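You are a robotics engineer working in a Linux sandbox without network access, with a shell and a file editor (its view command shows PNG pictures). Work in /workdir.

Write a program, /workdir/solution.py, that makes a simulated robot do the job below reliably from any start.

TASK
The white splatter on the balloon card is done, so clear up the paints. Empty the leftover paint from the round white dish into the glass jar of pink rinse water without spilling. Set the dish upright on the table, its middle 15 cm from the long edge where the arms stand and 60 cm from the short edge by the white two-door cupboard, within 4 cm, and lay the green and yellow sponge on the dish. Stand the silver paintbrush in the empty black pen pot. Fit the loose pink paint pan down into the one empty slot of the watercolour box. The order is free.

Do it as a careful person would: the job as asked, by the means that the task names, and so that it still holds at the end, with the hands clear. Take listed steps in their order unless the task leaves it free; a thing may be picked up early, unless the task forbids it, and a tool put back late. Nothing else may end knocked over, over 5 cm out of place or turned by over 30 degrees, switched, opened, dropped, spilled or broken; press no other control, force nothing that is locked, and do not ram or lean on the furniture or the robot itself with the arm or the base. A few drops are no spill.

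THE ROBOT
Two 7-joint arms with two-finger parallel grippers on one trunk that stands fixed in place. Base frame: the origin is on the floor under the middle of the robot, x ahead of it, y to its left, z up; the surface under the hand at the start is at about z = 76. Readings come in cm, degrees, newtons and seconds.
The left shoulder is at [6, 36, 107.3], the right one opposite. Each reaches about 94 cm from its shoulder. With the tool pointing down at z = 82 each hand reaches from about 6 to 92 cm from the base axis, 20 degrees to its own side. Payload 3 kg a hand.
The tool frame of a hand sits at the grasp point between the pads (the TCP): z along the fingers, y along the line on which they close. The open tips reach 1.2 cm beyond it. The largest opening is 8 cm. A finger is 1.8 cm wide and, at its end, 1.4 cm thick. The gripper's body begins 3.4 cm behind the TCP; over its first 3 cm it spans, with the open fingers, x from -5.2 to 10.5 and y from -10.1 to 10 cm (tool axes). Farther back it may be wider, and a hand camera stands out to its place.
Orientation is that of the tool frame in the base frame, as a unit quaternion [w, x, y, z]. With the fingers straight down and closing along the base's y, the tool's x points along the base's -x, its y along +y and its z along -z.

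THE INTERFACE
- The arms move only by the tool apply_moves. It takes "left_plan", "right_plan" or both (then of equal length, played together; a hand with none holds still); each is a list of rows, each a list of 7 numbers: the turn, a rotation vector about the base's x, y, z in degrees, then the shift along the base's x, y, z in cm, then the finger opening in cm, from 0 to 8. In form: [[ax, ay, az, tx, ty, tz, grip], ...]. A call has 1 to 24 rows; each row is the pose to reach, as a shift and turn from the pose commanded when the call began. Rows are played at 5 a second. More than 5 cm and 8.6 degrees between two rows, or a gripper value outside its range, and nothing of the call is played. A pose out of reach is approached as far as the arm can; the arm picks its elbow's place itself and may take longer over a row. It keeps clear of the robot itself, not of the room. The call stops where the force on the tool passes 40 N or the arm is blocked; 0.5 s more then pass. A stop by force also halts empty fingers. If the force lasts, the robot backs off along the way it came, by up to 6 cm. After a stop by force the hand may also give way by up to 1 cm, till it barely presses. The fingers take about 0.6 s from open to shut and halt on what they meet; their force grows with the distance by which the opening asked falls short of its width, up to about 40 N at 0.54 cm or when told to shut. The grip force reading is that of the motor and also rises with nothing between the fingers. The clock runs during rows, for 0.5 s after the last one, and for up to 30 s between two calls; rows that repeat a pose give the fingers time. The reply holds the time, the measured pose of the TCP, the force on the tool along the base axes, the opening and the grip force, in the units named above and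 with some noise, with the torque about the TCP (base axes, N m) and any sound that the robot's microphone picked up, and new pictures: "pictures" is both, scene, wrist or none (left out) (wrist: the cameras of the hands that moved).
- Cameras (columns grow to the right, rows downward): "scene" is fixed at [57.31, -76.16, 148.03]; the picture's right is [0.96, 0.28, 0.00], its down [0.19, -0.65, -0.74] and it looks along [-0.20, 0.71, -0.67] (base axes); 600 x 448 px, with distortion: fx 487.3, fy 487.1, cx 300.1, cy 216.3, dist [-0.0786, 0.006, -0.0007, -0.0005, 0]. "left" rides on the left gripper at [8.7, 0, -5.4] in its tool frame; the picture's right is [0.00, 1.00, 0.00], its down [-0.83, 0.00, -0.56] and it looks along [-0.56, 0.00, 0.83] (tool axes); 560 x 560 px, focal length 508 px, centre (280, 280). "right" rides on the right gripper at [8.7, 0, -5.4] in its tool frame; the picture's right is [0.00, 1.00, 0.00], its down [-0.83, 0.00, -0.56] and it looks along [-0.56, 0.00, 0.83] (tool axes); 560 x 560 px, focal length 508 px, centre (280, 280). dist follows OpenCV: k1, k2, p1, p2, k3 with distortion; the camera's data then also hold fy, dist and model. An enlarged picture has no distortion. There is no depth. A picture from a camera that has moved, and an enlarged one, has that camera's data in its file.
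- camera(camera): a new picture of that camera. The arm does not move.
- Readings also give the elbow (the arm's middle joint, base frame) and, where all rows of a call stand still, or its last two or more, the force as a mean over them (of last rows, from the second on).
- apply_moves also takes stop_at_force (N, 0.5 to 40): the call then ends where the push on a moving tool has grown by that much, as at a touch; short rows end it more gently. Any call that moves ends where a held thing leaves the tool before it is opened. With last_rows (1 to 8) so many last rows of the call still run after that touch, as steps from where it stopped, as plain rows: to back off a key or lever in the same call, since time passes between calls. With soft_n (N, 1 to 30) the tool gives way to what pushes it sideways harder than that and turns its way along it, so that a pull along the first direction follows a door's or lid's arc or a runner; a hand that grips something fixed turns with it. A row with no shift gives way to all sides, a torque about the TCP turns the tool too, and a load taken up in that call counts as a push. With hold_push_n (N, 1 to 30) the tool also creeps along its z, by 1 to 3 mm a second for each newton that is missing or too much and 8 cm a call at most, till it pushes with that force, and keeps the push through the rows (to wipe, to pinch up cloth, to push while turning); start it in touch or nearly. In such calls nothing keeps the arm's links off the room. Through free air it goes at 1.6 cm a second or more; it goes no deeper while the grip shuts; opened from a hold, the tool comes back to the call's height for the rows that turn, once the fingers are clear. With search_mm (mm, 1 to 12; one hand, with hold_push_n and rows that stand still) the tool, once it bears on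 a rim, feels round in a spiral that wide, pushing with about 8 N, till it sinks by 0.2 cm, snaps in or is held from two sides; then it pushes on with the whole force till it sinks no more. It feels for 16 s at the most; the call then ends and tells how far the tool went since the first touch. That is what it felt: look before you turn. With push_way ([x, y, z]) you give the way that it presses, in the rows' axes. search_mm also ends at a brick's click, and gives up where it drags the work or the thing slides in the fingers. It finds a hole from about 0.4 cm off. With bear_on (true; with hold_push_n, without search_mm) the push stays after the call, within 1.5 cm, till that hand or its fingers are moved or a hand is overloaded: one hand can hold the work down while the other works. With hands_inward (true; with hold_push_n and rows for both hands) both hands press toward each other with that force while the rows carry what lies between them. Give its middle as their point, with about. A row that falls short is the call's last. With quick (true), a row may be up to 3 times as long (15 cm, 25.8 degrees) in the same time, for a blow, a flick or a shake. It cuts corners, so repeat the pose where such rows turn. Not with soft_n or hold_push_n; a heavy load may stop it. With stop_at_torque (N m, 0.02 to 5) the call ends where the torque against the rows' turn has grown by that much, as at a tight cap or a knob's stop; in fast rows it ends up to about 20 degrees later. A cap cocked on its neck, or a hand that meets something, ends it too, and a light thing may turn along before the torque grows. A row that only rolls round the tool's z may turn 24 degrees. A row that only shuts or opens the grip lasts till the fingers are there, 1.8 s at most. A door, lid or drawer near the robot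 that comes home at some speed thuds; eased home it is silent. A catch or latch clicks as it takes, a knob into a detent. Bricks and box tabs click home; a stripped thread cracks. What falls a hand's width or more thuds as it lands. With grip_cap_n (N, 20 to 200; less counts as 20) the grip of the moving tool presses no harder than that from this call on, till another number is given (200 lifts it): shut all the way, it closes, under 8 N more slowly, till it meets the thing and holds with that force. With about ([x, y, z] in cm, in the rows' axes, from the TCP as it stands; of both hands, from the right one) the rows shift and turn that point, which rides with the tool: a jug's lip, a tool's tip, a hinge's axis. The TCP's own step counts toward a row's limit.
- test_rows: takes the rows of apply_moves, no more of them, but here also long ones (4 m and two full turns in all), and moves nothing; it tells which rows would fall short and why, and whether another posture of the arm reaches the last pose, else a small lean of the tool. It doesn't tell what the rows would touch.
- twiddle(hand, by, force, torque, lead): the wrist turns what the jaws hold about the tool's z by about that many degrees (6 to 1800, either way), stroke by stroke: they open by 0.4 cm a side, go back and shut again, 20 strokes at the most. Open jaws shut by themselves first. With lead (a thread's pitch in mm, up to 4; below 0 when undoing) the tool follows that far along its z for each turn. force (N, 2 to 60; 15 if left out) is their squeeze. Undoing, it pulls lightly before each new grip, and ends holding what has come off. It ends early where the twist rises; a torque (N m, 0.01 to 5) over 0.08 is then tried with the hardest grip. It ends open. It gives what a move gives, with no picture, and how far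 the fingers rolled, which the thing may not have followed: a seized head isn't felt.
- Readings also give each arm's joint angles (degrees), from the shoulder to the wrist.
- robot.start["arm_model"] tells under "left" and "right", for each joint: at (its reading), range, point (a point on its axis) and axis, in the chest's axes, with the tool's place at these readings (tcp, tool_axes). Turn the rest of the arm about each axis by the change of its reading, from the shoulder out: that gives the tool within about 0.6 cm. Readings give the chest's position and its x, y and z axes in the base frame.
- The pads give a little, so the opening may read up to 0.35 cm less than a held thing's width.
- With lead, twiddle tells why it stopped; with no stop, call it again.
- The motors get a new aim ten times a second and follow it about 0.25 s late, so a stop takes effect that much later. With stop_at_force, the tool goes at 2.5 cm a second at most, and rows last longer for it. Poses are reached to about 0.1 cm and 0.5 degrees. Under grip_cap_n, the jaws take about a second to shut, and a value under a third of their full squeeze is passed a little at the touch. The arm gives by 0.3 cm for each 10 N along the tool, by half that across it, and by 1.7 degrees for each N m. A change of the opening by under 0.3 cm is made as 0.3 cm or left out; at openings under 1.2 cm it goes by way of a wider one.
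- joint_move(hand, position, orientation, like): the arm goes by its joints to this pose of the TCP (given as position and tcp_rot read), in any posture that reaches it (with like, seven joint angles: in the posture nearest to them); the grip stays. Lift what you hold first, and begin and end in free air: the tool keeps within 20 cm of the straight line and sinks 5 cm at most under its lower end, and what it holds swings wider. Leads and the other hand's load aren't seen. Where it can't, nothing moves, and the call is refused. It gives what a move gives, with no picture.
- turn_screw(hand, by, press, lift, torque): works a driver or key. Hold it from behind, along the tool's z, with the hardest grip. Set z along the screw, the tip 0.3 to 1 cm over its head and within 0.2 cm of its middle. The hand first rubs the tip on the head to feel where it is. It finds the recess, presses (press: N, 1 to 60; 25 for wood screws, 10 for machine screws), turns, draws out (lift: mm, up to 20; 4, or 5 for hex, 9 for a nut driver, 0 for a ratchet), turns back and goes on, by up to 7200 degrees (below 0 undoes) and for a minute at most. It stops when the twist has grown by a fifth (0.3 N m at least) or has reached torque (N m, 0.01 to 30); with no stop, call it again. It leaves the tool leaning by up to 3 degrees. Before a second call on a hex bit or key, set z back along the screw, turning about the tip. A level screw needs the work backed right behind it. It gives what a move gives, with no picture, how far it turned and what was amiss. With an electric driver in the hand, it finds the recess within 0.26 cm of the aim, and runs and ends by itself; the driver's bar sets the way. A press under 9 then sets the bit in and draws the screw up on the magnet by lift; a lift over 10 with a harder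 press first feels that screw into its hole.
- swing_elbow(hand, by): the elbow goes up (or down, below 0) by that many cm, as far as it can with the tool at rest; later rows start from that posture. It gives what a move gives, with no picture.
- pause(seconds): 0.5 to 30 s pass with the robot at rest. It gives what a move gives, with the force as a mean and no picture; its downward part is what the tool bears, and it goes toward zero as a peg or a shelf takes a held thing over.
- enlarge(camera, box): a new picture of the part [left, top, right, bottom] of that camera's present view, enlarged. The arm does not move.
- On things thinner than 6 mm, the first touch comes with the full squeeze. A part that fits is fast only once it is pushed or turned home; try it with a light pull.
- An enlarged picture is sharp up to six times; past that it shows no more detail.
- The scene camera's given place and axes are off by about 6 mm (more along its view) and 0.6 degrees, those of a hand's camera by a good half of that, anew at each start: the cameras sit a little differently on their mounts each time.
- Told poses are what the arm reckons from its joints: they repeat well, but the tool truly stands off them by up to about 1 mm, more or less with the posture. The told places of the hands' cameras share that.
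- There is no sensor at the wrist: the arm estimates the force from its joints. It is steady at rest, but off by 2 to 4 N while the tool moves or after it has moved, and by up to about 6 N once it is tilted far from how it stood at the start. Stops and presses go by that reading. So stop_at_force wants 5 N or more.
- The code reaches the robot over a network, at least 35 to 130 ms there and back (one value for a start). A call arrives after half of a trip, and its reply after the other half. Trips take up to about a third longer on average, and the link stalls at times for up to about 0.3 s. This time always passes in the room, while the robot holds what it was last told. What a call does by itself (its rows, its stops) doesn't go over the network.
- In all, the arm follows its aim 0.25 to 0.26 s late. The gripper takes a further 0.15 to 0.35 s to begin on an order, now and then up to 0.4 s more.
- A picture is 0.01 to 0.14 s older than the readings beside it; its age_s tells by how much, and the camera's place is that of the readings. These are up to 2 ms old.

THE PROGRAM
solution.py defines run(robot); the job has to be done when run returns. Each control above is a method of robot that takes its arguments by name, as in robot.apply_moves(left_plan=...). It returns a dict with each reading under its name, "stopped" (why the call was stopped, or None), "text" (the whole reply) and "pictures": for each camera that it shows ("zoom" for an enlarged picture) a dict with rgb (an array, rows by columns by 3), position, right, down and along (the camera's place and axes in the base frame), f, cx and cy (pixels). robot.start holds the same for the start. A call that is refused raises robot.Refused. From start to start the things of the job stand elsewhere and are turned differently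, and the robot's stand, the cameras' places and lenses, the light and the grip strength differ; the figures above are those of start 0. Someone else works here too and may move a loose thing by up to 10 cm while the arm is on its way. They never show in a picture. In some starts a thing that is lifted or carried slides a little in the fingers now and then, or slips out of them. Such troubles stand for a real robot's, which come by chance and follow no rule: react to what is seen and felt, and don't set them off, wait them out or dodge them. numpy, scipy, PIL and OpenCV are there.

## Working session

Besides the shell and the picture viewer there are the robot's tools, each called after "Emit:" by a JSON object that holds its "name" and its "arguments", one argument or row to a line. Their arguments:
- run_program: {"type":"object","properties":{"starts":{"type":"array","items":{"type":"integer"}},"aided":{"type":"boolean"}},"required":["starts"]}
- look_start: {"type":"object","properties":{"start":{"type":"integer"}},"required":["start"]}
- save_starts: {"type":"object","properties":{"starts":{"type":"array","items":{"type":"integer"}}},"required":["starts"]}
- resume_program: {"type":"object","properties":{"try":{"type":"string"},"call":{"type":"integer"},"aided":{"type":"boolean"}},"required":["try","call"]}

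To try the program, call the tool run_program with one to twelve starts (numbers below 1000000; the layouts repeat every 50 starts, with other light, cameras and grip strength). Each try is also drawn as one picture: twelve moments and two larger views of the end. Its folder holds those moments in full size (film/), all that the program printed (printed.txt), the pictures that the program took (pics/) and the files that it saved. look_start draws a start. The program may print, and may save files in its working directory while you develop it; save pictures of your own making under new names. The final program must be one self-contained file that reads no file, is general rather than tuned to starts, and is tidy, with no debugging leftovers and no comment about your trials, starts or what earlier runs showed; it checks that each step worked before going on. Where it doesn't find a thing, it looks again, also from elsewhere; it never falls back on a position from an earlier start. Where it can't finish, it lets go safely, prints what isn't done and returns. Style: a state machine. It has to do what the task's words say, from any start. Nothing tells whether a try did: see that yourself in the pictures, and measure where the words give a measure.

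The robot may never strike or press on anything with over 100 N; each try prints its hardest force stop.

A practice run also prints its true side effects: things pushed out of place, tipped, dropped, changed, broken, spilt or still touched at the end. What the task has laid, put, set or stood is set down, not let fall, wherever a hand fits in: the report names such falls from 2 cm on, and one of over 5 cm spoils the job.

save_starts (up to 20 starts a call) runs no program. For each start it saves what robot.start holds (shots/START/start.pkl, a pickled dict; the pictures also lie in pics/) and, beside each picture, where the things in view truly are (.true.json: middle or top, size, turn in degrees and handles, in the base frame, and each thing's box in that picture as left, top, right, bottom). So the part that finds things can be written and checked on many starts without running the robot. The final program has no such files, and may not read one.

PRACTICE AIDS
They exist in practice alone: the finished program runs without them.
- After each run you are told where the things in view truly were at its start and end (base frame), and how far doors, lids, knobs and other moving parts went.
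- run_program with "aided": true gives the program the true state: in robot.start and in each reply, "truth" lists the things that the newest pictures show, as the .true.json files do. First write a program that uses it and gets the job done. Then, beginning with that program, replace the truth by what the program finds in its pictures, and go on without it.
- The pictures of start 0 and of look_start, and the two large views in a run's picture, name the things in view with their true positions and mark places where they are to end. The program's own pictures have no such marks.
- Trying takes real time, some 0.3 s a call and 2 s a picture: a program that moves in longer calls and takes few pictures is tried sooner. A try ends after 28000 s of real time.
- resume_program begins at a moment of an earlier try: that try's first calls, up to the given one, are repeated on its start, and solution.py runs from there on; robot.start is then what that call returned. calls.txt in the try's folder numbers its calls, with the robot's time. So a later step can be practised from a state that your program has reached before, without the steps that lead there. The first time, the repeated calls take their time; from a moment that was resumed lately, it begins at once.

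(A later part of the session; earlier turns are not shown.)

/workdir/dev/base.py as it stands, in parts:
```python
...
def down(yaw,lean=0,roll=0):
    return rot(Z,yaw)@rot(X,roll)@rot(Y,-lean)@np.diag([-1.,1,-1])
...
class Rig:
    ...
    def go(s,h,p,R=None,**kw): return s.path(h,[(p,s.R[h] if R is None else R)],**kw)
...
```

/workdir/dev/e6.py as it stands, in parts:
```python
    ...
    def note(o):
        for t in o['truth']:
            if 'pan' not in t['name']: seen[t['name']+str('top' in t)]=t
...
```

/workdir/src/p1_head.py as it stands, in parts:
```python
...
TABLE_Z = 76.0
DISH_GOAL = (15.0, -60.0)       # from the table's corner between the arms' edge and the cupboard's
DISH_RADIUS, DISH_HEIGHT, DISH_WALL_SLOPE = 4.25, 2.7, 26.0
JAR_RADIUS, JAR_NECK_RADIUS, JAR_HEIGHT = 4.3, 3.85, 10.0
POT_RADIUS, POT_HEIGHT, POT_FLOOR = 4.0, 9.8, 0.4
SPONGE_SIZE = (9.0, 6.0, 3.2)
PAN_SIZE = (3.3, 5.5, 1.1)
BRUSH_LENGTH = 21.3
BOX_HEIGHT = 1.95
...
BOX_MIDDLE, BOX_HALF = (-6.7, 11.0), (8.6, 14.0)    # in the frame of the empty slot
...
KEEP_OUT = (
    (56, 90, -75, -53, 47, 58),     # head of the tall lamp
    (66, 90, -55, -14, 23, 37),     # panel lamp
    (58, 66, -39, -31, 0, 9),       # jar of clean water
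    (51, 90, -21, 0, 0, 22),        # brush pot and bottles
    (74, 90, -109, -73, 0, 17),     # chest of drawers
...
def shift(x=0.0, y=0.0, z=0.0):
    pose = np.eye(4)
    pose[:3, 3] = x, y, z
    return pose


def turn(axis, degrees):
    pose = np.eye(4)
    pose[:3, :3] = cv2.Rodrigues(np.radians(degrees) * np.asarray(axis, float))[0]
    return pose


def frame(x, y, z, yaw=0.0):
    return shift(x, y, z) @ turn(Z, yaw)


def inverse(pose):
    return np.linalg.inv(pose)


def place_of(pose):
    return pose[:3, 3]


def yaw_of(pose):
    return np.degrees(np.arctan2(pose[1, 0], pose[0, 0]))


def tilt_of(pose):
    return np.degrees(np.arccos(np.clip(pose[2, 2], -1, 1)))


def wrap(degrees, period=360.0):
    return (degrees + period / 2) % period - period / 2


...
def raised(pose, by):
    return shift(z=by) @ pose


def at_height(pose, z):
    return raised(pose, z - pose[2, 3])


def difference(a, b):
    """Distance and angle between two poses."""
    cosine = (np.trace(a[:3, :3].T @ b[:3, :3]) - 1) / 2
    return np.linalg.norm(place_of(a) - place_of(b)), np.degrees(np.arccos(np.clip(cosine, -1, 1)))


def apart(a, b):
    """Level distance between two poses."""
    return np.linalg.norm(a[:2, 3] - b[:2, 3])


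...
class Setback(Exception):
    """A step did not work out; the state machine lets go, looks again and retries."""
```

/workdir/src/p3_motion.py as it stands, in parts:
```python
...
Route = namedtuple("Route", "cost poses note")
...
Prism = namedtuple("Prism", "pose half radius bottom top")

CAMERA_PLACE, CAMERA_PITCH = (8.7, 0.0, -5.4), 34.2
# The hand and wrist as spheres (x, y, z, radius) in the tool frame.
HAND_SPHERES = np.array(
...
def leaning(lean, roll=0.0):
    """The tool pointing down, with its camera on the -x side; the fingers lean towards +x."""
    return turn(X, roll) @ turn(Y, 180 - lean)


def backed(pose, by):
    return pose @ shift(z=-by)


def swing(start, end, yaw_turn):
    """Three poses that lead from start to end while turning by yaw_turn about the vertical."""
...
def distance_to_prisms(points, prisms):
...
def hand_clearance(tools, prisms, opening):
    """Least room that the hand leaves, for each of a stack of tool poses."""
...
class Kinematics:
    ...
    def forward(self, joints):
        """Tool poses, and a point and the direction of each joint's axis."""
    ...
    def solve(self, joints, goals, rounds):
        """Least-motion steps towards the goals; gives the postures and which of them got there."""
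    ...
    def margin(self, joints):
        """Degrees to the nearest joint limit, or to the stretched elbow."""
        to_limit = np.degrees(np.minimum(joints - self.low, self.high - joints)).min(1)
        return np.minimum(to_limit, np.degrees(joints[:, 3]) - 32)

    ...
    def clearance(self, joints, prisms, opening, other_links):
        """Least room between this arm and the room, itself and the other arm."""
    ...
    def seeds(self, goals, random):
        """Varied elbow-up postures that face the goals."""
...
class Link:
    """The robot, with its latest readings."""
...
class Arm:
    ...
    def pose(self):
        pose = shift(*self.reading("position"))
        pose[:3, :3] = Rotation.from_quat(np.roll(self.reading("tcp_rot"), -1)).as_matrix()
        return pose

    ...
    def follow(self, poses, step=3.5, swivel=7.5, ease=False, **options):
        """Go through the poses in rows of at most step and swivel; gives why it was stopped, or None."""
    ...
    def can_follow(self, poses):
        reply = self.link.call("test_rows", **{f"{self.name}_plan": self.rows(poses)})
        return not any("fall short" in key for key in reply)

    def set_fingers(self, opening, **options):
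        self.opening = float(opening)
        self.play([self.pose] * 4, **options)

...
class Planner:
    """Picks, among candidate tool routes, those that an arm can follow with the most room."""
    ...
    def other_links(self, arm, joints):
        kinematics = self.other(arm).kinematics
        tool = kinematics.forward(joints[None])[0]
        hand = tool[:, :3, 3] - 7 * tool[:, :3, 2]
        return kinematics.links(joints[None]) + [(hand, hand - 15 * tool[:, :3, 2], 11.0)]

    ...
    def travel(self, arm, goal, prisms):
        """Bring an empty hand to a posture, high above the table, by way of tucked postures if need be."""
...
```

View /workdir/view/a.png

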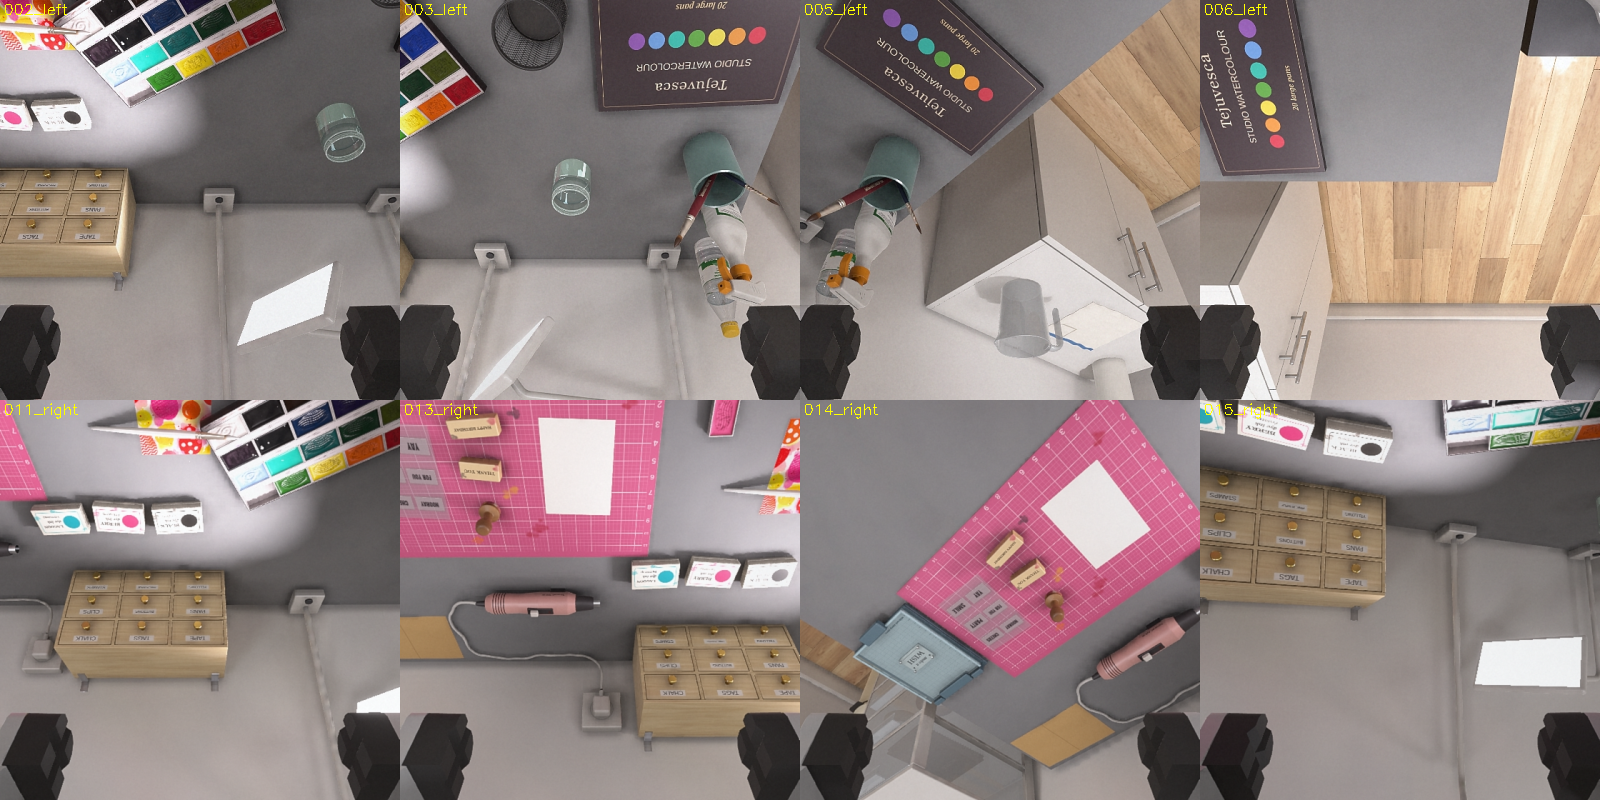

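```bash
cd /workdir; python3 - <<'E'
import re
s=open('src/p3_motion.py').read()
s=s.replace('''CAMERA_PLACE, CAMERA_PITCH = (8.7, 0.0, -5.4), 34.2
''','''CAMERA_PITCH = 34.2
CAMERA = shift(8.7, 0, -5.4) @ turn(Y, -CAMERA_PITCH) @ turn(Z, 90)     # in the tool frame
''')
open('src/p3_motion.py','w').write(s)
E
cat > src/p4_job.py <<'E'
# ======================================================================== the job

# How a thing is handled: the finger openings before and in the grip, the finger gaps that mean it
# is held, the period of its symmetry, and where the hand's camera can see past it.
Handling = namedtuple("Handling", "opening squeeze gaps period window")
HANDLING = {
    "pan": Handling(8.0, 0.0, (5.0, 5.8), 180.0, (0.0, -0.1)),
    "dish": Handling(2.6, 0.0, (0.12, 0.9), 1e-6, (0.0, -0.27)),
    "sponge": Handling(8.0, 5.0, (4.5, 6.3), 180.0, (0.0, -0.25)),
    "brush": Handling(3.0, 0.0, (0.4, 1.5), 360.0, (0.27, 0.0)),
}
# A way to handle a thing: its pose at the start, the tool's pose on it, and its pose on the target.
Move = namedtuple("Move", "start grip end")

HOVER, CLOSE_UP = 14.0, 4.0
CARRY_Z = TABLE_Z + 14.0
SURVEY = (("left", 36, 50), ("left", 36, 14), ("left", 64, 24), ("right", 36, -24), ("right", 66, -14))
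SEARCH = tuple((None, x, y) for x in (30, 48, 66) for y in (42, 14, -14, -42))
BRUSH_LEAN = 26.0
POUR_TILTS = (0, 20, 35, 50, 65, 80, 100)
ATTEMPTS = 5
CHORES = {"pan": "fit the pink pan into its slot",
          "pour": "empty the dish into the jar",
          "dish": "set the dish at its place",
          "sponge": "lay the sponge on the dish",
          "brush": "stand the brush in the pot"}


def grips_of(name, place):
    """Ways to take a thing that lies at place, as (cost, its pose, the tool's pose on it)."""
    if name == "pan":
        for flip, (cost, lean) in product((0, 180), ((0, 25), (0.8, 30), (1.2, 19))):
            fingertips = 0.55 + 1.2 * np.cos(np.radians(lean)) + 0.9 * np.sin(np.radians(lean))
            yield cost, place @ turn(Z, flip), frame(-0.3, 0, fingertips, 180) @ leaning(-lean)
    elif name == "dish":
        for yaw, side in product(range(0, 360, 20), (-1, 1)):
            grip = shift(0, 4.0 * side, 2.55) @ leaning(-10, -DISH_WALL_SLOPE * side)
            yield 0, frame(*place_of(place), yaw), grip
    elif name == "sponge":
        for flip, lean in product((0, 180), (0, -12, -24, 10)):
            yield abs(lean + 3) / 15, place @ turn(Z, flip), shift(z=2.3) @ leaning(lean)
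    else:
        for lean, roll in product((10, 0, 17), (0, -15, 15)):
            tool = place @ frame(13.0, 0, 0.3, 180) @ leaning(lean, roll)
            tool = raised(tool, max(0.0, TABLE_Z + 0.12 - lowest_fingertip(tool, 3.0)))
            if difference(tool, place @ shift(13.0))[0] < 0.95:
                yield abs(lean - 10) / 12 + abs(roll) / 10, place, inverse(place) @ tool


def lowest_fingertip(tool, opening):
    return carry(tool, list(product((-0.9, 0.9), (-opening / 2 - 1, opening / 2 + 1), (1.2,))))[:, 2].min()


def sighting(tool, point, window):
    """The tool, shifted on its level so that its camera has the point in the window."""
    camera = tool @ CAMERA
    ray = camera[:3, :3] @ (*window, 1)
    hit = place_of(camera) + ray * (point[2] - camera[2, 3]) / min(ray[2], -0.3)
    return shift(*(point - hit)[:2]) @ tool


def transfers(name, move, target, sight_z):
    """Routes that lift a held thing, swing it to where its camera sees the target, and bring it over."""
    end = target @ move.end
    lifted = at_height(move.start, CARRY_Z) @ move.grip
    above = at_height(end, CARRY_Z) @ move.grip
    lookout = sighting(above, place_of(at_height(target, sight_z)), HANDLING[name].window)
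    least = wrap(yaw_of(end) - yaw_of(move.start))
    for yaw_turn in (least, least - np.copysign(360, least)):
        if abs(yaw_turn) < 270:
            yield abs(yaw_turn) / 200, [lifted, *swing(lifted, lookout, yaw_turn), above]


def pouring(spout, tilt):
    """The dish tilted over a jar; spout is the middle of the jar's mouth, with x towards the lip."""
    sine, cosine = np.sin(np.radians(tilt)), np.cos(np.radians(tilt))
    lip = shift(-0.3, 0, 1.3 + max(0.0, DISH_HEIGHT * cosine - 1.5 * sine))
    return spout @ lip @ turn(Y, tilt) @ shift(-DISH_RADIUS, 0, -DISH_HEIGHT)


def upright(pose, z=TABLE_Z):
    return frame(pose[0, 3], pose[1, 3], z, yaw_of(pose))


class Job:
    """The state machine. Each state is a method that gives the next state, or None at the end."""

    def __init__(self, robot):
        self.link = Link(robot)
        self.arms = {name: Arm(self.link, name) for name in ("left", "right")}
        self.planner = Planner(list(self.arms.values()))
        self.eyes = Eyes(self.link)
        self.places = {}
        self.done = set()
        self.attempts = Counter()
        self.chore = "survey"
        self.arm = self.held = self.grip = None

    def run(self):
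        state = self.survey
        while state:
            try:
                state = state()
            except Setback as setback:
                print(f"{self.chore}: {setback}")
                state = self.recover

    # ---- states

    def survey(self):
        for side, x, y in SURVEY:
            self.scan(x, y, side)
        return self.choose

    def choose(self):
        firsts = {"pan": self.take_pan, "pour": self.take_dish, "dish": self.take_dish,
                  "sponge": self.take_sponge, "brush": self.take_brush}
        needs = {"dish": "pour", "sponge": "dish"}
        for chore in CHORES:
            ready = chore not in needs or needs[chore] in self.done
            if ready and chore not in self.done and self.attempts[chore] < ATTEMPTS:
                self.chore = chore
                self.attempts[chore] += 1
                return firsts[chore]
        self.chore = "inspect"
        self.attempts["inspect"] += 1
        return self.inspect if self.attempts["inspect"] <= 3 else self.finish

    def take_pan(self):
        self.need("corner", "box", "pan")
        return self.fit_pan if self.take("pan", self.pan_routes) else self.take_pan

    def fit_pan(self):
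        self.bring_to("box", self.pan_routes)
        for _ in range(4):
            if self.insert_pan():
                self.let_go(6.6)
                return self.check_pan
        raise Setback("the pan did not go into the slot")

    def check_pan(self):
        if not self.eyes.pan_is_seated(self.arm, self.places["box"]):
            raise Setback("the pan is not down in its slot")
        self.done.add("pan")
        return self.choose

    def take_dish(self):
        self.need("corner", "jar", "dish", "sponge")
        if not self.free_dish_goals():
            self.relay("sponge", lambda: True)
        if "pour" in self.done:
            return self.set_dish if self.take("dish", self.dish_routes) else self.take_dish
        return self.pour if self.take("dish", self.pour_routes) else self.take_dish

    def pour(self):
        end = self.bring_to("jar", self.pour_routes).end
        self.check_hold()
        spout = self.places["jar"] @ end
        poses = [pouring(spout, tilt) @ self.grip for tilt in POUR_TILTS]
        self.carry([at_height(pouring(spout, 0), CARRY_Z) @ self.grip, poses[0]])
        try:
            self.carry(poses[1:], swivel=2.5, ease=False)
            self.link.call("pause", seconds=3)
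        finally:
            nearest = int(np.argmin([difference(pose, self.arm.pose)[1] for pose in poses]))
            self.arm.follow(poses[nearest::-1], swivel=5)
        self.check_hold()
        if not self.eyes.dish_is_empty(self.arm, self.held_pose()):
            raise Setback("there is still paint in the dish")
        self.done.add("pour")
        self.chore = "dish"
        return self.set_dish

    def set_dish(self):
        end = self.bring_to("corner", self.dish_routes).end
        self.check_hold()
        self.set_down(self.places["corner"] @ end)
        if not self.look_at(self.arm, "dish") or not self.dish_is_placed():
            raise Setback("the dish is not at its place")
        self.done.add("dish")
        return self.choose

    def take_sponge(self):
        self.need("dish", "sponge")
        return self.lay_sponge if self.take("sponge", self.sponge_routes) else self.take_sponge

    def lay_sponge(self):
        end = self.bring_to("dish", self.sponge_routes).end
        if not self.dish_is_placed():
            self.done.discard("dish")
            raise Setback("the dish has been moved")
        self.check_hold()
        self.set_down(self.places["dish"] @ end)
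        if not self.eyes.sponge_is_laid(self.arm, self.places["dish"]):
            raise Setback("the sponge is not on the dish")
        self.done.add("sponge")
        return self.choose

    def take_brush(self):
        self.need("corner", "pot", "brush")
        return self.stand_brush if self.take("brush", self.brush_routes) else self.take_brush

    def stand_brush(self):
        end = self.bring_to("pot", self.brush_routes).end
        self.check_hold()
        self.set_down(self.places["pot"] @ end)
        if not self.eyes.brush_is_stood(self.arm, self.places["pot"]):
            raise Setback("the brush is not in the pot")
        self.done.add("brush")
        return self.choose

    def inspect(self):
        return self.finish

    def recover(self):
        self.attempts["recover"] += 1
        if self.attempts["recover"] > 5 * ATTEMPTS:
            return None
        if self.held:
            self.put_back()
        if self.arm:
            self.back_off()
        if self.chore != "survey":
            self.places.pop({"pour": "dish"}.get(self.chore, self.chore), None)
        return self.choose

    def finish(self):
        for chore, words in CHORES.items():
            if chore not in self.done:
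                print("Not done:", words)
        for arm in self.arms.values():
            self.planner.travel(arm, arm.parked, self.obstacles())
        return None

    # ---- what is where

    def obstacles(self, but=None):
        prisms = []
        corner = self.places.get("corner")
        x, y, doubt = (*corner[:2, 3], 0) if corner is not None else (23, 62, 6)
        for x0, x1, y0, y1, z0, z1 in KEEP_OUT:
            middle = frame(x + (x0 + x1) / 2, y + (y0 + y1) / 2, 0)
            prisms.append(Prism(middle, ((x1 - x0) / 2, (y1 - y0) / 2), doubt, TABLE_Z + z0, TABLE_Z + z1))
        return prisms + self.things(but)

    def things(self, but=None):
        shapes = {"jar": (shift(), (0, 0), JAR_RADIUS, JAR_HEIGHT),
                  "pot": (shift(), (0, 0), *((10, 22) if "brush" in self.done else (POT_RADIUS, POT_HEIGHT))),
                  "dish": (shift(), (0, 0), *((5.4, 6) if "sponge" in self.done else (DISH_RADIUS, DISH_HEIGHT - 1))),
                  "sponge": (shift(), np.divide(SPONGE_SIZE[:2], 2), 0, SPONGE_SIZE[2]),
                  "pan": (shift(), np.divide(PAN_SIZE[:2], 2), 0, PAN_SIZE[2] - 0.5),
                  "brush": (shift(BRUSH_LENGTH / 2), (BRUSH_LENGTH / 2, 0), 0.5, 3),
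                  "box": (shift(*BOX_MIDDLE), BOX_HALF, 0, BOX_HEIGHT - 1)}
        return [Prism(upright(self.places[name] @ middle), half, radius, TABLE_Z, TABLE_Z + height)
                for name, (middle, half, radius, height) in shapes.items()
                if name in self.places and name != but and name not in self.done - {"dish"}]

    def room_at(self, points, but):
        """Level distance from the points to the nearest thing."""
        points = np.column_stack([np.asarray(points)[:, :2], np.full(len(points), TABLE_Z + 0.1)])
        return distance_to_prisms(points, self.obstacles(but)).min()

    def dish_is_placed(self):
        return apart(self.places["dish"], self.places["corner"] @ shift(*DISH_GOAL)) < 3.2

    def free_dish_goals(self):
        """The spots nearest to the dish's place, seen from the corner, with room for dish and sponge."""
        for off, room in ((0, 6.2), (1.2, 6.2), (2.4, 6.2), (2.4, 4.8)):
            spots = [shift(*DISH_GOAL) @ turn(Z, angle) @ shift(off) @ turn(Z, -angle) for angle in range(0, 360, 45)]
            rooms = [self.room_at([place_of(self.places["corner"] @ spot)], "dish") for spot in spots]
            if max(rooms) > room:
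                return [spots[int(np.argmax(rooms))]]
        return []

    # ---- looking

    def view(self, x, y, side=None, distance=50.0):
        """Hold a hand's camera over a point of the table."""
        routes = []
        for yaw, tilt in product(range(0, 360, 30), (0, 10, -10, 20, 30)):
            camera = frame(x, y, TABLE_Z, yaw) @ leaning(tilt - CAMERA_PITCH) @ CAMERA
            camera[:3, 3] = (x, y, TABLE_Z) - distance * camera[:3, 2]
            routes.append(Route(abs(tilt) / 6, [camera @ inverse(CAMERA)], None))
        plans = self.planner.choose(routes, self.obstacles(), 8.0, self.arms.get(side))
        if not plans:
            raise Setback("no arm can look there")
        self.go_to(plans[0])
        self.arm.set_fingers(8.0)

    def scan(self, x, y, side=None):
        self.view(x, y, side)
        self.places.update(self.eyes.scan(self.arm, self.places, self.done))

    def need(self, *names):
        """Search the table until these things are found."""
        for side, x, y in SURVEY + SEARCH:
            missing = [name for name in names if name not in self.places]
            if not missing:
                return
            self.scan(x, y, side)
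        raise Setback(f"cannot find the {' or the '.join(missing)}")

    def look_at(self, arm, name):
        """Update a thing's place from the hand's camera; tells whether it was seen."""
        before = self.places[name]
        seen = self.eyes.find(name, arm, before, self.held and (self.held, self.held_pose()))
        if seen is None:
            return False
        period = HANDLING[name].period if name in HANDLING else 360
        turned = yaw_of(seen) - yaw_of(before)
        self.places[name] = seen @ turn(Z, wrap(turned, period) - turned)
        return True

    # ---- routes

    def routes_onto(self, name, start, grip, target, ends, sight_z):
        for cost, end in ends:
            move = Move(start, grip, end)
            for turning, poses in transfers(name, move, target, sight_z):
                there = target @ end @ grip
                yield Route(cost + turning, [*poses, there, backed(there, 8)], move)

    def pan_routes(self, start, grip):
        return self.routes_onto("pan", start, grip, self.places["box"], [(0, shift(z=-0.45))], TABLE_Z + BOX_HEIGHT)

    def pour_routes(self, start, grip):
        jar = self.places["jar"]
        for yaw_turn in range(-120, 121, 30):
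            end = frame(0, 0, JAR_HEIGHT, yaw_of(start) + yaw_turn)
            tilted = [pouring(jar @ end, tilt) @ grip for tilt in POUR_TILTS[::2]]
            turning, poses = next(transfers("dish", Move(start, grip, end), jar, TABLE_Z + JAR_HEIGHT))
            poses[-1] = at_height(pouring(jar @ end, 0), CARRY_Z) @ grip
            yield Route(turning, [*poses, *tilted], Move(start, grip, end))

    def dish_routes(self, start, grip):
        ends = [(0, goal @ turn(Z, yaw)) for goal in self.free_dish_goals() for yaw in range(0, 360, 20)]
        corner = self.places["corner"]
        for cost, end in ends:
            move = Move(start, grip, end)
            for turning, poses in transfers("dish", move._replace(end=shift()), corner @ end, TABLE_Z):
                there = corner @ end @ grip
                yield Route(cost + turning, [*poses, there, backed(there, 8)], move)

    def sponge_routes(self, start, grip):
        dish = self.places["dish"]
        ends = [(0, frame(0, 0, DISH_HEIGHT, yaw)) for yaw in range(0, 360, 20)]
        return self.routes_onto("sponge", start, grip, dish, ends, TABLE_Z + DISH_HEIGHT)

    def brush_routes(self, start, grip):
        ends = [(abs(roll) / 25, turn(Z, yaw) @ shift(-2.2, 0, POT_FLOOR + 0.2) @ turn(Y, BRUSH_LEAN - 90) @ turn(X, roll))
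                for yaw in range(0, 360, 20) for roll in (0, -25, 25)]
        return self.routes_onto("brush", start, grip, self.places["pot"], ends, TABLE_Z + POT_HEIGHT)

    def plans_to_take(self, name, routes_from):
        routes = []
        for cost, start, grip in grips_of(name, self.places[name]):
            reach = [backed(start @ grip, HOVER), start @ grip]
            routes += [Route(cost + route.cost, reach + route.poses, route.note) for route in routes_from(start, grip)]
        return self.planner.choose(routes, self.obstacles(name), HANDLING[name].opening) if routes else []

    def plan_from_here(self, routes):
        here = self.arm.pose
        routes = [route._replace(poses=[here, *route.poses]) for route in routes]
        plans = routes and self.planner.choose(routes, self.obstacles(self.held), self.arm.gap, self.arm, True)
        for plan in plans[:6]:
            if self.arm.can_follow(plan.route.poses[1:]):
                return plan.route
        raise Setback(f"the {self.held} cannot be brought there in this grip")

    # ---- handling

    def go_to(self, plan):
        other = self.planner.other(plan.arm)
        self.arm = None
        self.planner.travel(other, other.parked, self.obstacles())
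        self.planner.travel(plan.arm, plan.joints, self.obstacles())
        self.arm = plan.arm

    def take(self, name, routes_from, may_relay=True):
        """Pick a thing up in a grip that suits its route; False if it had to be laid elsewhere first."""
        handling = HANDLING[name]
        for _ in range(4):
            plans = self.plans_to_take(name, routes_from)
            if not plans:
                if not may_relay or self.attempts["relay", name] >= 3:
                    raise Setback(f"no arm can handle the {name} where it lies")
                self.attempts["relay", name] += 1
                self.relay(name, lambda: bool(self.plans_to_take(name, routes_from)))
                return False
            self.go_to(plans[0])
            self.arm.set_fingers(handling.opening)
            move = plans[0].route.note
            self.places[name] = move.start
            if self.close_in(name, move.grip):
                break
        else:
            raise Setback(f"the {name} does not stay where it was seen")
        self.arm.set_fingers(handling.squeeze)
        self.link.call("pause", seconds=0.5)
        self.held, self.grip = name, inverse(self.places[name]) @ self.arm.pose
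        self.carry([raised(self.arm.pose, 3)], step=0.8)
        self.check_hold()
        return True

    def close_in(self, name, grip):
        """Bring the open fingers round a thing, looking on the way; False if it is no longer there."""
        for distance, tolerance in ((CLOSE_UP, 2.5), (0.0, 1.2)):
            before = self.places[name]
            seen = self.look_at(self.arm, name)
            far, angle = difference(before, self.places[name])
            if not seen or far > tolerance or angle > 15:
                self.back_off()
                if not seen:
                    self.look_for(name)
                return False
            if distance:
                self.arm.move([backed(self.places[name] @ grip, distance)], step=2.5)
            else:
                self.arm.move([backed(self.places[name] @ grip, 2.5), self.places[name] @ grip], step=0.5, stop_at_force=8)
        return True

    def look_for(self, name):
        """Find a thing again: first round its last place, then all over the table."""
        last = self.places.pop(name)
        self.scan(last[0, 3], last[1, 3])
        self.need(name)

    def held_pose(self):
        return self.arm.pose @ inverse(self.grip)

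    def holds(self):
        low, high = HANDLING[self.held].gaps
        return low < self.arm.gap < high

    def check_hold(self):
        """Make sure that the thing is still in the fingers, and see how it sits there."""
        seen = self.eyes.find_held(self.held, self.arm, self.held_pose()) if self.holds() else None
        if seen is None:
            raise Setback(f"the {self.held} is not in the fingers")
        self.grip = inverse(seen) @ self.arm.pose

    def carry(self, poses, **pace):
        gentle = {"step": 1.8, "swivel": 5, "ease": True} if self.held == "dish" else {"step": 3, "ease": True}
        self.arm.move(poses, **{**gentle, **pace})
        if not self.holds():
            raise Setback(f"the {self.held} has slipped out")

    def bring_to(self, target, routes_from):
        """Carry the held thing to where the target is in sight, following the target if it has moved."""
        for _ in range(4):
            route = self.plan_from_here(list(routes_from(self.held_pose(), self.grip)))
            self.carry(route.poses[1:5])
            before = self.places.get(target)
            if target == "corner":
                return route.note
            if not self.look_at(self.arm, target):
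                self.carry([backed(self.arm.pose @ CAMERA, 16) @ inverse(CAMERA)])
                if not self.look_at(self.arm, target):
                    del self.places[target]
                    raise Setback(f"the {target} is no longer where it was")
            elif apart(before, self.places[target]) < 2.5:
                return route.note
        raise Setback(f"the {target} does not stay where it was seen")

    def set_down(self, place):
        """Lower the held thing onto place until it bears, and let go."""
        self.carry([at_height(place, CARRY_Z) @ self.grip])
        self.arm.move([raised(place, 1.5) @ self.grip], step=1.5, stop_at_force=10)
        self.arm.follow([raised(place, -0.6) @ self.grip], step=0.15, stop_at_force=5)
        self.places[self.held] = place
        self.let_go(HANDLING[self.held].opening)

    def let_go(self, opening):
        self.arm.set_fingers(opening)
        self.held = None
        self.arm.move([backed(self.arm.pose, 3)], step=0.6)
        self.arm.move([backed(self.arm.pose, HOVER - 3)])

    def back_off(self):
        """Take an empty hand up, clear of the things."""
        if self.arm.pose[2, 3] < CARRY_Z:
            self.arm.follow([backed(self.arm.pose, 4)], step=1)
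            self.arm.follow([at_height(self.arm.pose, CARRY_Z + 2)])

    def put_back(self):
        """Set the held thing down where it was taken; with empty fingers, just open them."""
        name = self.held
        try:
            if self.holds():
                place = self.places[name]
                ends = [(abs(yaw) / 60, turn(Z, yaw)) for yaw in (range(-180, 180, 20) if name == "dish" else (0,))]
                route = self.plan_from_here(list(self.routes_onto(name, self.held_pose(), self.grip, place, ends, TABLE_Z)))
                self.carry(route.poses[1:5])
                self.set_down(place @ route.note.end)
        except Setback as setback:
            print(f"putting the {name} back: {setback}")
        if self.held:
            if self.holds():
                self.arm.follow([at_height(self.arm.pose, TABLE_Z + 1.5)], step=0.5, stop_at_force=6)
            self.held = None
            self.arm.set_fingers(HANDLING[name].opening)

    def relay(self, name, suits):
        """Lay a thing on a free spot of the table from which suits() says that the job can go on."""
        corner, was = self.places["corner"], self.places[name]
        middle = shift(BRUSH_LENGTH / 2) if name == "brush" else shift()
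        spots = [corner @ frame(x, y, 0.55 * (name == "brush"), yaw) @ inverse(middle)
                 for x in range(12, 41, 4) for y in range(-96, -39, 4) for yaw in range(0, 360, 45)]
        spots.sort(key=lambda spot: apart(spot @ middle, shift(46, 0)) + self.planner.random.uniform(0, 6))
        goal = place_of(corner @ shift(*DISH_GOAL))
        tried = 0
        for spot in spots:
            outline = carry(spot, np.outer(np.linspace(0, 2, 7), place_of(middle)))
            if (self.room_at(outline, name) < (3.5 if name == "brush" else 8) or outline[:, 0].min() < corner[0, 3] + 6
                    or np.linalg.norm(outline - goal, axis=1).min() < 12):
                continue
            tried += 1
            if tried > 25:
                break

            def routes_from(start, grip):
                return self.routes_onto(name, start, grip, spot, [(0, shift())], TABLE_Z)

            self.places[name] = spot
            suitable = suits()
            self.places[name] = was
            if suitable and self.plans_to_take(name, routes_from):
                self.take(name, routes_from, may_relay=False)
                self.carry(self.plan_from_here(list(routes_from(self.held_pose(), self.grip))).poses[1:5])
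                self.check_hold()
                self.set_down(spot)
                return
        raise Setback(f"there is no spot to lay the {name} on")

    def insert_pan(self):
        """Dip one corner of the pan into the slot, slide it against the walls, and level it on the way down."""
        tilted = turn(Y, -5) @ turn(X, -3)
        self.carry([self.places["box"] @ shift(0.2, -0.2, 1.6) @ self.grip])
        for _ in range(2):
            seen = self.eyes.pan_and_slot(self.arm, self.held_pose(), self.places["box"])
            if seen is None:
                raise Setback("the pan and the slot are not both in sight")
            pan, self.places["box"] = seen
            self.grip = inverse(pan) @ self.arm.pose
            self.arm.move([self.places["box"] @ shift(0.2, -0.2, 0.7) @ tilted @ self.grip], step=0.4, swivel=2)
        slot = self.places["box"]
        path = [shift(0.2, -0.2, 0.03) @ tilted, shift(-0.15, 0.15, 0.03) @ tilted,
                shift(-0.1, 0.1, -0.2), shift(-0.05, 0.05, -0.42)]
        stopped = self.arm.follow([slot @ pose @ self.grip for pose in path], step=0.06, swivel=1, stop_at_force=10)
        if stopped:
            self.arm.move([raised(self.arm.pose, 1.5)], step=0.3)
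        return not stopped


def run(robot):
    Job(robot).run()
E
cat > dev/truth_eyes.py <<'E'
import pickle, time
LOG=[]
NAMES={'pan':'rose paint pan','dish':'mixing dish','jar':'rinsing jar','pot':'pen pot','sponge':'sponge','brush':'round paintbrush','box':'slot of the rose','corner':'craft table'}
def truth_pose(name,truth):
    for t in truth:
        if not t['name'].startswith(NAMES[name]): continue
        if name=='corner' and 'top' in t: return frame(t['top'][0]-44,t['top'][1]+85,76)
        if name=='box' and 'top' in t: return frame(t['top'][0],t['top'][1],77.95,wrap(t['yaw']+90-30,180)+30)
        if 'centre' not in t: continue
        c=np.array(t['centre'])
        if name=='pan': return frame(c[0],c[1],76 if c[2]<76.7 else c[2]-.55,t['yaw']+90)
        if name=='dish': return frame(c[0],c[1],76 if c[2]<77.5 else c[2]-1.35)
        if name in('jar','pot'): return frame(c[0],c[1],76)
        if name=='sponge':
            k=np.array(t['corners']); e=k[1]-k[0]; f=k[2]-k[1]
            if np.linalg.norm(f[:2])>np.linalg.norm(e[:2]): e=f
            return frame(c[0],c[1],76 if c[2]<77.8 else c[2]-1.6,np.degrees(np.arctan2(e[1],e[0])))
        if name=='brush': return frame(*c,t['yaw'])@turn(Y,-t['tilt'])@shift(-BRUSH_LENGTH/2)
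class TruthEyes:
    def __init__(s,link): s.link=link
    def shoot(s,arm,mode,name=None,near=None,held=None):
        r=s.link.call('camera',camera=arm.name); p=r['pictures'][arm.name]
        LOG.append(dict(mode=mode,name=name,near=near,held=held,pic=p,tool=arm.pose,gap=arm.gap,arm=arm.name,truth=r.get('truth'),clock=r.get('clock')))
        return r['truth']
    def scan(s,arm,places,done):
        t=s.shoot(arm,'scan'); out={}
        for n in NAMES:
            p=truth_pose(n,t)
            if p is not None and n not in done: out[n]=p
        return out
    def find(s,name,arm,near,held=None):
        p=truth_pose(name,s.shoot(arm,'find',name,near,held))
        if p is None: print('   not seen',name)
        elif apart(p,near)>1: print('   MOVED',name,round(apart(p,near),1),'t',s.link.reply['clock'],'tcp dist',round(difference(arm.pose,p)[0],1))
        return p
    def find_held(s,name,arm,expected):
        t=s.shoot(arm,'held',name,expected)
        x=[x for x in t if x['name'].startswith(NAMES[name]) and 'centre' in x]
        if not x: print('   held not listed',name); return expected
        x=x[0]; mid={'pan':(0,0,.55),'dish':(0,0,1.35),'sponge':(0,0,1.6),'brush':(BRUSH_LENGTH/2,0,0)}[name]
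        d=np.array(x['centre'])-carry(expected,mid)
        print('   held',name,'off',d.round(2),'tilt',x.get('tilt'),'exp',round(tilt_of(expected)),'gap',arm.gap)
        if np.linalg.norm(d)>2.5: return None
        return shift(*d)@expected if np.linalg.norm(d)>.25 else expected
    def pan_and_slot(s,arm,pan,slot):
        t=s.shoot(arm,'panslot','pan',slot,('pan',pan))
        x=[x for x in t if x['name'].startswith(NAMES['pan'])][0]; d=np.array(x['centre'])-carry(pan,(0,0,.55))
        b=truth_pose('box',t)
        return shift(*d)@pan@turn(Z,wrap(x['yaw']+90-yaw_of(pan),180)),(slot if b is None else b)
    def pan_is_seated(s,arm,slot):
        t=s.shoot(arm,'seated','pan',slot); x=[x for x in t if x['name'].startswith(NAMES['pan'])]
        print('   seated?',x and (x[0]['centre'],x[0]['tilt'])); return bool(x) and x[0]['centre'][2]<77.55 and x[0]['tilt']<3 and np.linalg.norm(np.array(x[0]['centre'][:2])-slot[:2,3])<1.5
    def dish_is_empty(s,arm,dish): s.shoot(arm,'empty','dish',dish); return True
    def sponge_is_laid(s,arm,dish):
        t=s.shoot(arm,'laid','sponge',dish); p=truth_pose('sponge',t); print('   laid?',p is not None and (place_of(p)-place_of(dish)).round(1)); return p is not None and apart(p,dish)<2
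    def brush_is_stood(s,arm,pot):
        t=s.shoot(arm,'stood','brush',pot); x=[x for x in t if x['name'].startswith(NAMES['brush'])]
        print('   stood?',x and (x[0]['centre'],x[0]['tilt'])); return not x or x[0]['tilt']>40
Eyes=TruthEyes
E
cat > dev/wrap.py <<'E'

import pickle, time, traceback
CALLS=[0]
_call=Link.call
def call(self,control,**kw):
    CALLS[0]+=1
    r=_call(self,control,**kw)
    if r.get('stopped') and control!='test_rows': print('   stop @%d'%CALLS[0],control,str(r['stopped'])[:90])
    for l in r['text'].split('\n'):
        if 'sound' in l.lower() or 'hear' in l.lower(): print('   @%d'%CALLS[0],l[:120])
    return r
Link.call=call
def traced(name):
    f=getattr(Job,name)
    def g(self,*a,**k):
        print('@%d'%CALLS[0],name,a[0] if a and isinstance(a[0],str) else '','t=%.0f'%self.link.reply['clock'],self.arm.name if self.arm else '')
        return f(self,*a,**k)
    setattr(Job,name,g)
for n in 'take_pan fit_pan take_dish pour set_dish take_sponge lay_sponge take_brush stand_brush inspect recover relay finish'.split(): traced(n)
def run(robot):
    t=time.time(); c=time.process_time()
    try: Job(robot).run()
    finally:
        pickle.dump(LOG,open('log.pkl','wb')); print('calls',CALLS[0],'wall %.0f cpu %.0f'%(time.time()-t,time.process_time()-c))
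E
cat > dev/offline.py <<'E'
import sys,pickle,json,time,numpy as np
src=''.join(open(f).read()+'\n' for f in ['src/p1_head.py','src/p3_motion.py','src/p4_job.py','dev/truth_eyes.py'])
exec(compile(src,'all','exec'))
class Fake:
    Refused=RuntimeError
    def __init__(s,st): s.start=st
def load(k):
    st=pickle.load(open(f'shots/{k}/start.pkl','rb')); truth=[]
    for c in('scene','left','right'): truth+=json.load(open(f'shots/{k}/pics/000_{c}.true.json'))['things']
    j=Job(Fake(st))
    for n in NAMES:
        p=truth_pose(n,truth)
        if p is not None: j.places[n]=p
    c=j.places['corner']
    j.places.setdefault('box',c@frame(55.6,-70,1.95,30)); j.places.setdefault('brush',c@frame(44.6,-85.1,1.7,90)@turn(Y,-10)@shift(-10.65))
    return j
if __name__=='__main__':
  np.set_printoptions(precision=1,suppress=True,linewidth=200)
  for k in map(int,sys.argv[1:]):
    j=load(k); out=f'{k:2d} '
    if k==0:
        for a in j.arms.values(): print(a.name,a.kinematics.forward(a.parked[None])[0][0][:3].round(2))
        print(CAMERA.round(2))
    for n,f,need in(('pan',j.pan_routes,'box'),('dish',j.pour_routes,'jar'),('dish',j.dish_routes,'corner'),('sponge',j.sponge_routes,'dish'),('brush',j.brush_routes,'pot')):
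        if n not in j.places or need not in j.places: out+=f'| {n} unseen       '; continue
        if n=='sponge': j.places['dish']=j.places['corner']@shift(*DISH_GOAL)
        t=time.process_time(); p=j.plans_to_take(n,f); t=time.process_time()-t
        out+=f'| {n} '+(f'{p[0].arm.name[0]} {p[0].cost:4.1f} n{len(p):3d}' if p else 'NONE       ')+f' {t:3.1f}s '
        if n!='dish': j.done.add(n)
    print(out,flush=True)
E
export OMP_NUM_THREADS=1 OPENBLAS_NUM_THREADS=1; (python3 dev/offline.py $(seq 0 14) > /tmp/o1.txt 2>&1 &  python3 dev/offline.py $(seq 15 29) > /tmp/o2.txt 2>&1; wait); cat /tmp/o1.txt /tmp/o2.txt
```

```text
left [[ -0.5  -0.9  -0.   29. ]
 [ -0.9   0.5   0.   75.8]
 [ -0.    0.   -1.  107.2]]
right [[ -0.5   0.9   0.   29. ]
 [  0.9   0.5   0.  -75.8]
 [  0.    0.   -1.  107.2]]
[[ 0.  -0.8 -0.6  8.7]
 [ 1.   0.   0.   0. ]
 [ 0.  -0.6  0.8 -5.4]
 [ 0.   0.   0.   1. ]]
 0 | pan l  4.0 n  4 0.3s | dish NONE        0.2s | dish l  2.0 n168 2.2s | sponge l  2.0 n 48 0.7s | brush r  4.8 n159 2.3s 
 1 | pan l  4.2 n  5 0.4s | dish NONE        0.2s | dish l  1.8 n250 2.7s | sponge l  1.6 n140 1.6s | brush r  4.7 n 57 1.7s 
 2 | pan l  2.3 n  8 0.5s | dish NONE        0.2s | dish r  1.7 n218 2.5s | sponge l  1.6 n175 1.8s | brush unseen       
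 3 | pan r  3.3 n 10 0.5s | dish NONE        0.2s | dish r  1.7 n213 2.6s | sponge l  1.6 n222 2.0s | brush l  4.2 n 90 1.5s 
 4 | pan r  2.6 n  5 0.4s | dish NONE        0.1s | dish r  1.8 n238 2.4s | sponge l  1.5 n155 1.6s | brush unseen       
 5 | pan l  2.4 n 12 0.5s | dish NONE        0.2s | dish r  1.8 n211 2.6s | sponge l  1.6 n175 1.7s | brush l  4.4 n126 2.3s 
 6 | pan NONE        0.1s | dish NONE        0.2s | dish l  1.8 n219 2.4s | sponge l  1.8 n117 1.3s | brush unseen       
 7 | pan r  2.6 n  3 0.3s | dish NONE        0.2s | dish l  1.8 n228 2.5s | sponge l  1.6 n144 1.4s | brush r  4.7 n 81 1.3s 
 8 | pan r  2.5 n  5 0.4s | dish NONE        0.2s | dish l  1.7 n237 2.5s | sponge l  1.5 n136 1.5s | brush r  6.2 n 32 1.1s 
 9 | pan l  2.2 n  6 0.3s | dish NONE        0.2s | dish l  1.9 n187 2.1s | sponge l  2.1 n170 1.7s | brush unseen       
10 | pan r  2.2 n 12 0.5s | dish NONE        0.2s | dish r  1.8 n179 2.2s | sponge l  1.9 n186 1.7s | brush l  4.3 n155 2.5s 
11 | pan r  3.2 n 10 0.5s | dish NONE        0.2s | dish l  1.8 n196 2.3s | sponge r  1.9 n248 2.3s | brush unseen       
12 | pan r  2.6 n  5 0.4s | dish NONE        0.2s | dish l  1.9 n188 2.3s | sponge l  2.2 n183 1.9s | brush l  4.3 n140 2.5s 
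13 | pan r  2.5 n  4 0.4s | dish NONE        0.2s | dish r  1.8 n222 2.5s | sponge l  1.6 n143 1.6s | brush unseen       
14 | pan l  3.1 n  6 0.4s | dish NONE        0.2s | dish l  1.8 n216 2.5s | sponge l  1.9 n212 2.1s | brush l  4.2 n 59 1.3s 
15 | pan r  3.6 n  3 0.4s | dish NONE        0.2s | dish l  1.8 n221 2.4s | sponge l  1.6 n164 1.7s | brush r  6.7 n 24 0.8s 
16 | pan r  3.3 n  3 0.3s | dish NONE        0.2s | dish l  1.7 n227 2.4s | sponge l  1.5 n131 1.4s | brush unseen       
17 | pan r  2.9 n  4 0.3s | dish NONE        0.2s | dish l  1.8 n226 2.6s | sponge l  1.6 n187 1.8s | brush unseen       
18 | pan l  2.7 n 12 0.5s | dish NONE        0.2s | dish r  1.9 n182 2.4s | sponge l  2.4 n108 1.2s | brush unseen       
19 | pan l  3.0 n  6 0.3s | dish NONE        0.2s | dish l  1.9 n197 2.3s | sponge l  1.8 n200 1.9s | brush unseen       
20 | pan r  3.5 n  3 0.4s | dish NONE        0.2s | dish l  1.9 n190 2.2s | sponge l  2.7 n 42 0.6s | brush unseen       
21 | pan r  3.8 n  3 0.3s | dish NONE        0.2s | dish r  1.8 n219 2.5s | sponge l  1.8 n132 1.3s | brush l  4.5 n109 2.2s 
22 | pan r  3.0 n  5 0.4s | dish NONE        0.2s | dish r  1.8 n241 2.6s | sponge l  1.5 n161 1.7s | brush r  4.7 n 82 1.7s 
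23 | pan r  2.2 n 12 0.6s | dish NONE        0.2s | dish l  1.9 n183 2.2s | sponge l  2.0 n106 1.3s | brush r  4.7 n131 2.5s 
24 | pan l  2.1 n 10 0.4s | dish NONE        0.2s | dish r  1.8 n185 2.4s | sponge l  1.8 n181 1.8s | brush l  4.2 n 61 1.3s 
25 | pan r  2.8 n  6 0.4s | dish NONE        0.2s | dish r  1.8 n211 2.4s | sponge r  1.6 n183 1.9s | brush l  4.3 n120 2.0s 
26 | pan r  3.9 n  5 0.4s | dish NONE        0.2s | dish l  1.8 n216 2.5s | sponge l  2.0 n231 2.2s | brush l  4.2 n137 2.5s 
27 | pan l  1.9 n  7 0.4s | dish NONE        0.2s | dish r  1.8 n192 2.4s | sponge l  1.7 n131 1.5s | brush l  4.3 n113 2.1s 
28 | pan r  2.6 n  3 0.4s | dish NONE        0.2s | dish l  1.8 n238 2.6s | sponge l  1.6 n196 1.8s | brush r  4.6 n 53 1.2s 
29 | pan r  5.0 n  3 0.4s | dish NONE        0.2s | dish l  1.8 n243 2.5s | sponge l  1.5 n203 1.9s | brush r  4.6 n 42 1.2s 
```

```bash
cd /workdir; export OMP_NUM_THREADS=1 OPENBLAS_NUM_THREADS=1; cat > /tmp/t.py <<'E'
import sys; sys.path.insert(0,'dev')
from offline import *
np.set_printoptions(precision=1,suppress=True,linewidth=200)
j=load(3); jar=j.places['jar']
for lean in(-10,0,10,20):
    grip=shift(0,-4,2.55)@leaning(lean,26)
    T=np.array([pouring(jar@shift(z=10),t)@grip for t in POUR_TILTS])
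    print(lean,hand_clearance(T,[p for p in j.things() if p.radius==JAR_RADIUS],.4),hand_clearance(T,[p for p in j.things() if p.radius==JAR_RADIUS],2.6), hand_clearance((shift(z=76)@grip)[None],[],2.6))
j=load(6)
for n,p in j.places.items(): print(n,place_of(p),round(yaw_of(p)))
for cost,start,grip in grips_of('pan',j.places['pan']):
    for r in j.pan_routes(start,grip): print(hand_clearance(np.array([backed(start@grip,14),start@grip]+r.poses),j.obstacles('pan'),8))
E
python3 /tmp/t.py
```

```text
-10 [3.6 4.3 3.7 2.5 1.2 0.4 0. ] [3.8 4.5 3.7 2.5 1.2 0.4 0. ] [1.9]
0 [3.7 4.3 4.6 3.5 2.2 1.5 0.9] [3.8 4.4 4.7 3.5 2.2 1.5 0.9] [2.1]
10 [3.7 4.3 4.5 4.6 3.3 2.5 1.7] [3.8 4.4 4.7 4.6 3.3 2.5 1.7] [1.9]
20 [3.8 4.3 4.5 4.5 4.4 3.6 2.7] [3.8 4.4 4.7 4.7 4.4 3.6 2.7] [1.6]
pan [ 25.  -36.6  76. ] -46
dish [31.9  1.9 76. ] 0
jar [51.8 20.6 76. ] 0
sponge [ 24.2 -18.1  76. ] -145
brush [ 62.6 -35.6  75.9] 90
box [ 73.6 -10.   78. ] 30
corner [18. 60. 76.] 0
[12.5  3.6 15.8 16.1 14.3 10.8  8.   2.1  8.8]
[11.6  3.1 15.3 15.6 14.7 13.4  9.9  2.1  7.8]
[13.6  4.2 16.4 16.7 13.9  7.5  6.   2.   9.4]
[16.3  3.6 17.2 17.6 12.8 10.8  8.   2.1  8.8]
[16.3  3.6 17.2 16.1 12.9 10.8  8.   2.1  8.8]
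[15.2  3.1 17.1 17.1 13.  13.4  9.9  2.1  7.8]
[15.2  3.1 17.1 16.  13.1 13.4  9.9  2.1  7.8]
[17.4  4.2 17.2 17.6 12.7  7.5  6.   2.   9.4]
[17.4  4.2 17.2 16.2 12.7  7.5  6.   2.   9.4]
```

```bash
cd /workdir; sed -i 's/leaning(-10, -DISH_WALL_SLOPE \* side)/leaning(12, -DISH_WALL_SLOPE * side)/' src/p4_job.py; export OMP_NUM_THREADS=1 OPENBLAS_NUM_THREADS=1; cat > /tmp/t.py <<'E'
import sys; sys.path.insert(0,'dev')
from offline import *
np.set_printoptions(precision=1,suppress=True,linewidth=200)
j=load(6); P=j.planner
k=j.arms['right'].kinematics; print(np.degrees(k.low),np.degrees(k.high)); print(k.points, place_of(k.tool))
for cost,start,grip in grips_of('pan',j.places['pan']):
  for a in j.arms.values():
    k=a.kinematics; o=''
    for g in (backed(start@grip,14),start@grip):
        G=np.tile(g,(100,1,1)); q,ok=k.solve(k.seeds(G,P.random),G,35)
        room=k.clearance(q,j.obstacles('pan'),8,P.other_links(a,P.other(a).parked)); m=k.margin(q)
        o+=f' | ok {ok.sum()} '+(f'room {room[ok].max():.1f} margin {m[ok].max():.1f}' if ok.any() else '')
    print(round(yaw_of(start)),cost,a.name,o)
E
python3 /tmp/t.py
```

```text
[-164.  -99. -164.    6. -164.  -33. -209.] [164.  99. 164. 174. 164. 179. 119.]
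[[  6.  -36.  107.3]
 [  6.  -36.  107.3]
 [-10.1 -36.7 134.5]
 [ -3.  -35.8 138.7]
 [ 35.9 -31.6 136. ]
 [ 35.9 -31.6 136. ]
 [ 44.7 -30.7 125.3]] [ 44.7 -30.7 115.3]
-46 0 left  | ok 79 room -4.0 margin 65.0 | ok 72 room -0.4 margin 47.0
-46 0 right  | ok 0  | ok 0 
-46 0.8 left  | ok 74 room -4.5 margin 64.8 | ok 74 room -1.1 margin 47.0
-46 0.8 right  | ok 0  | ok 0 
-46 1.2 left  | ok 70 room -2.8 margin 66.2 | ok 76 room 0.6 margin 46.6
-46 1.2 right  | ok 0  | ok 10 room 0.6 margin 2.3
134 0 left  | ok 0  | ok 0 
134 0 right  | ok 85 room 7.5 margin 8.6 | ok 6 room 3.6 margin 4.1
134 0.8 left  | ok 0  | ok 0 
134 0.8 right  | ok 82 room 8.0 margin 13.1 | ok 18 room 3.1 margin 5.4
134 1.2 left  | ok 0  | ok 0 
134 1.2 right  | ok 8 room 5.5 margin 3.3 | ok 4 room 4.2 margin 8.6
```

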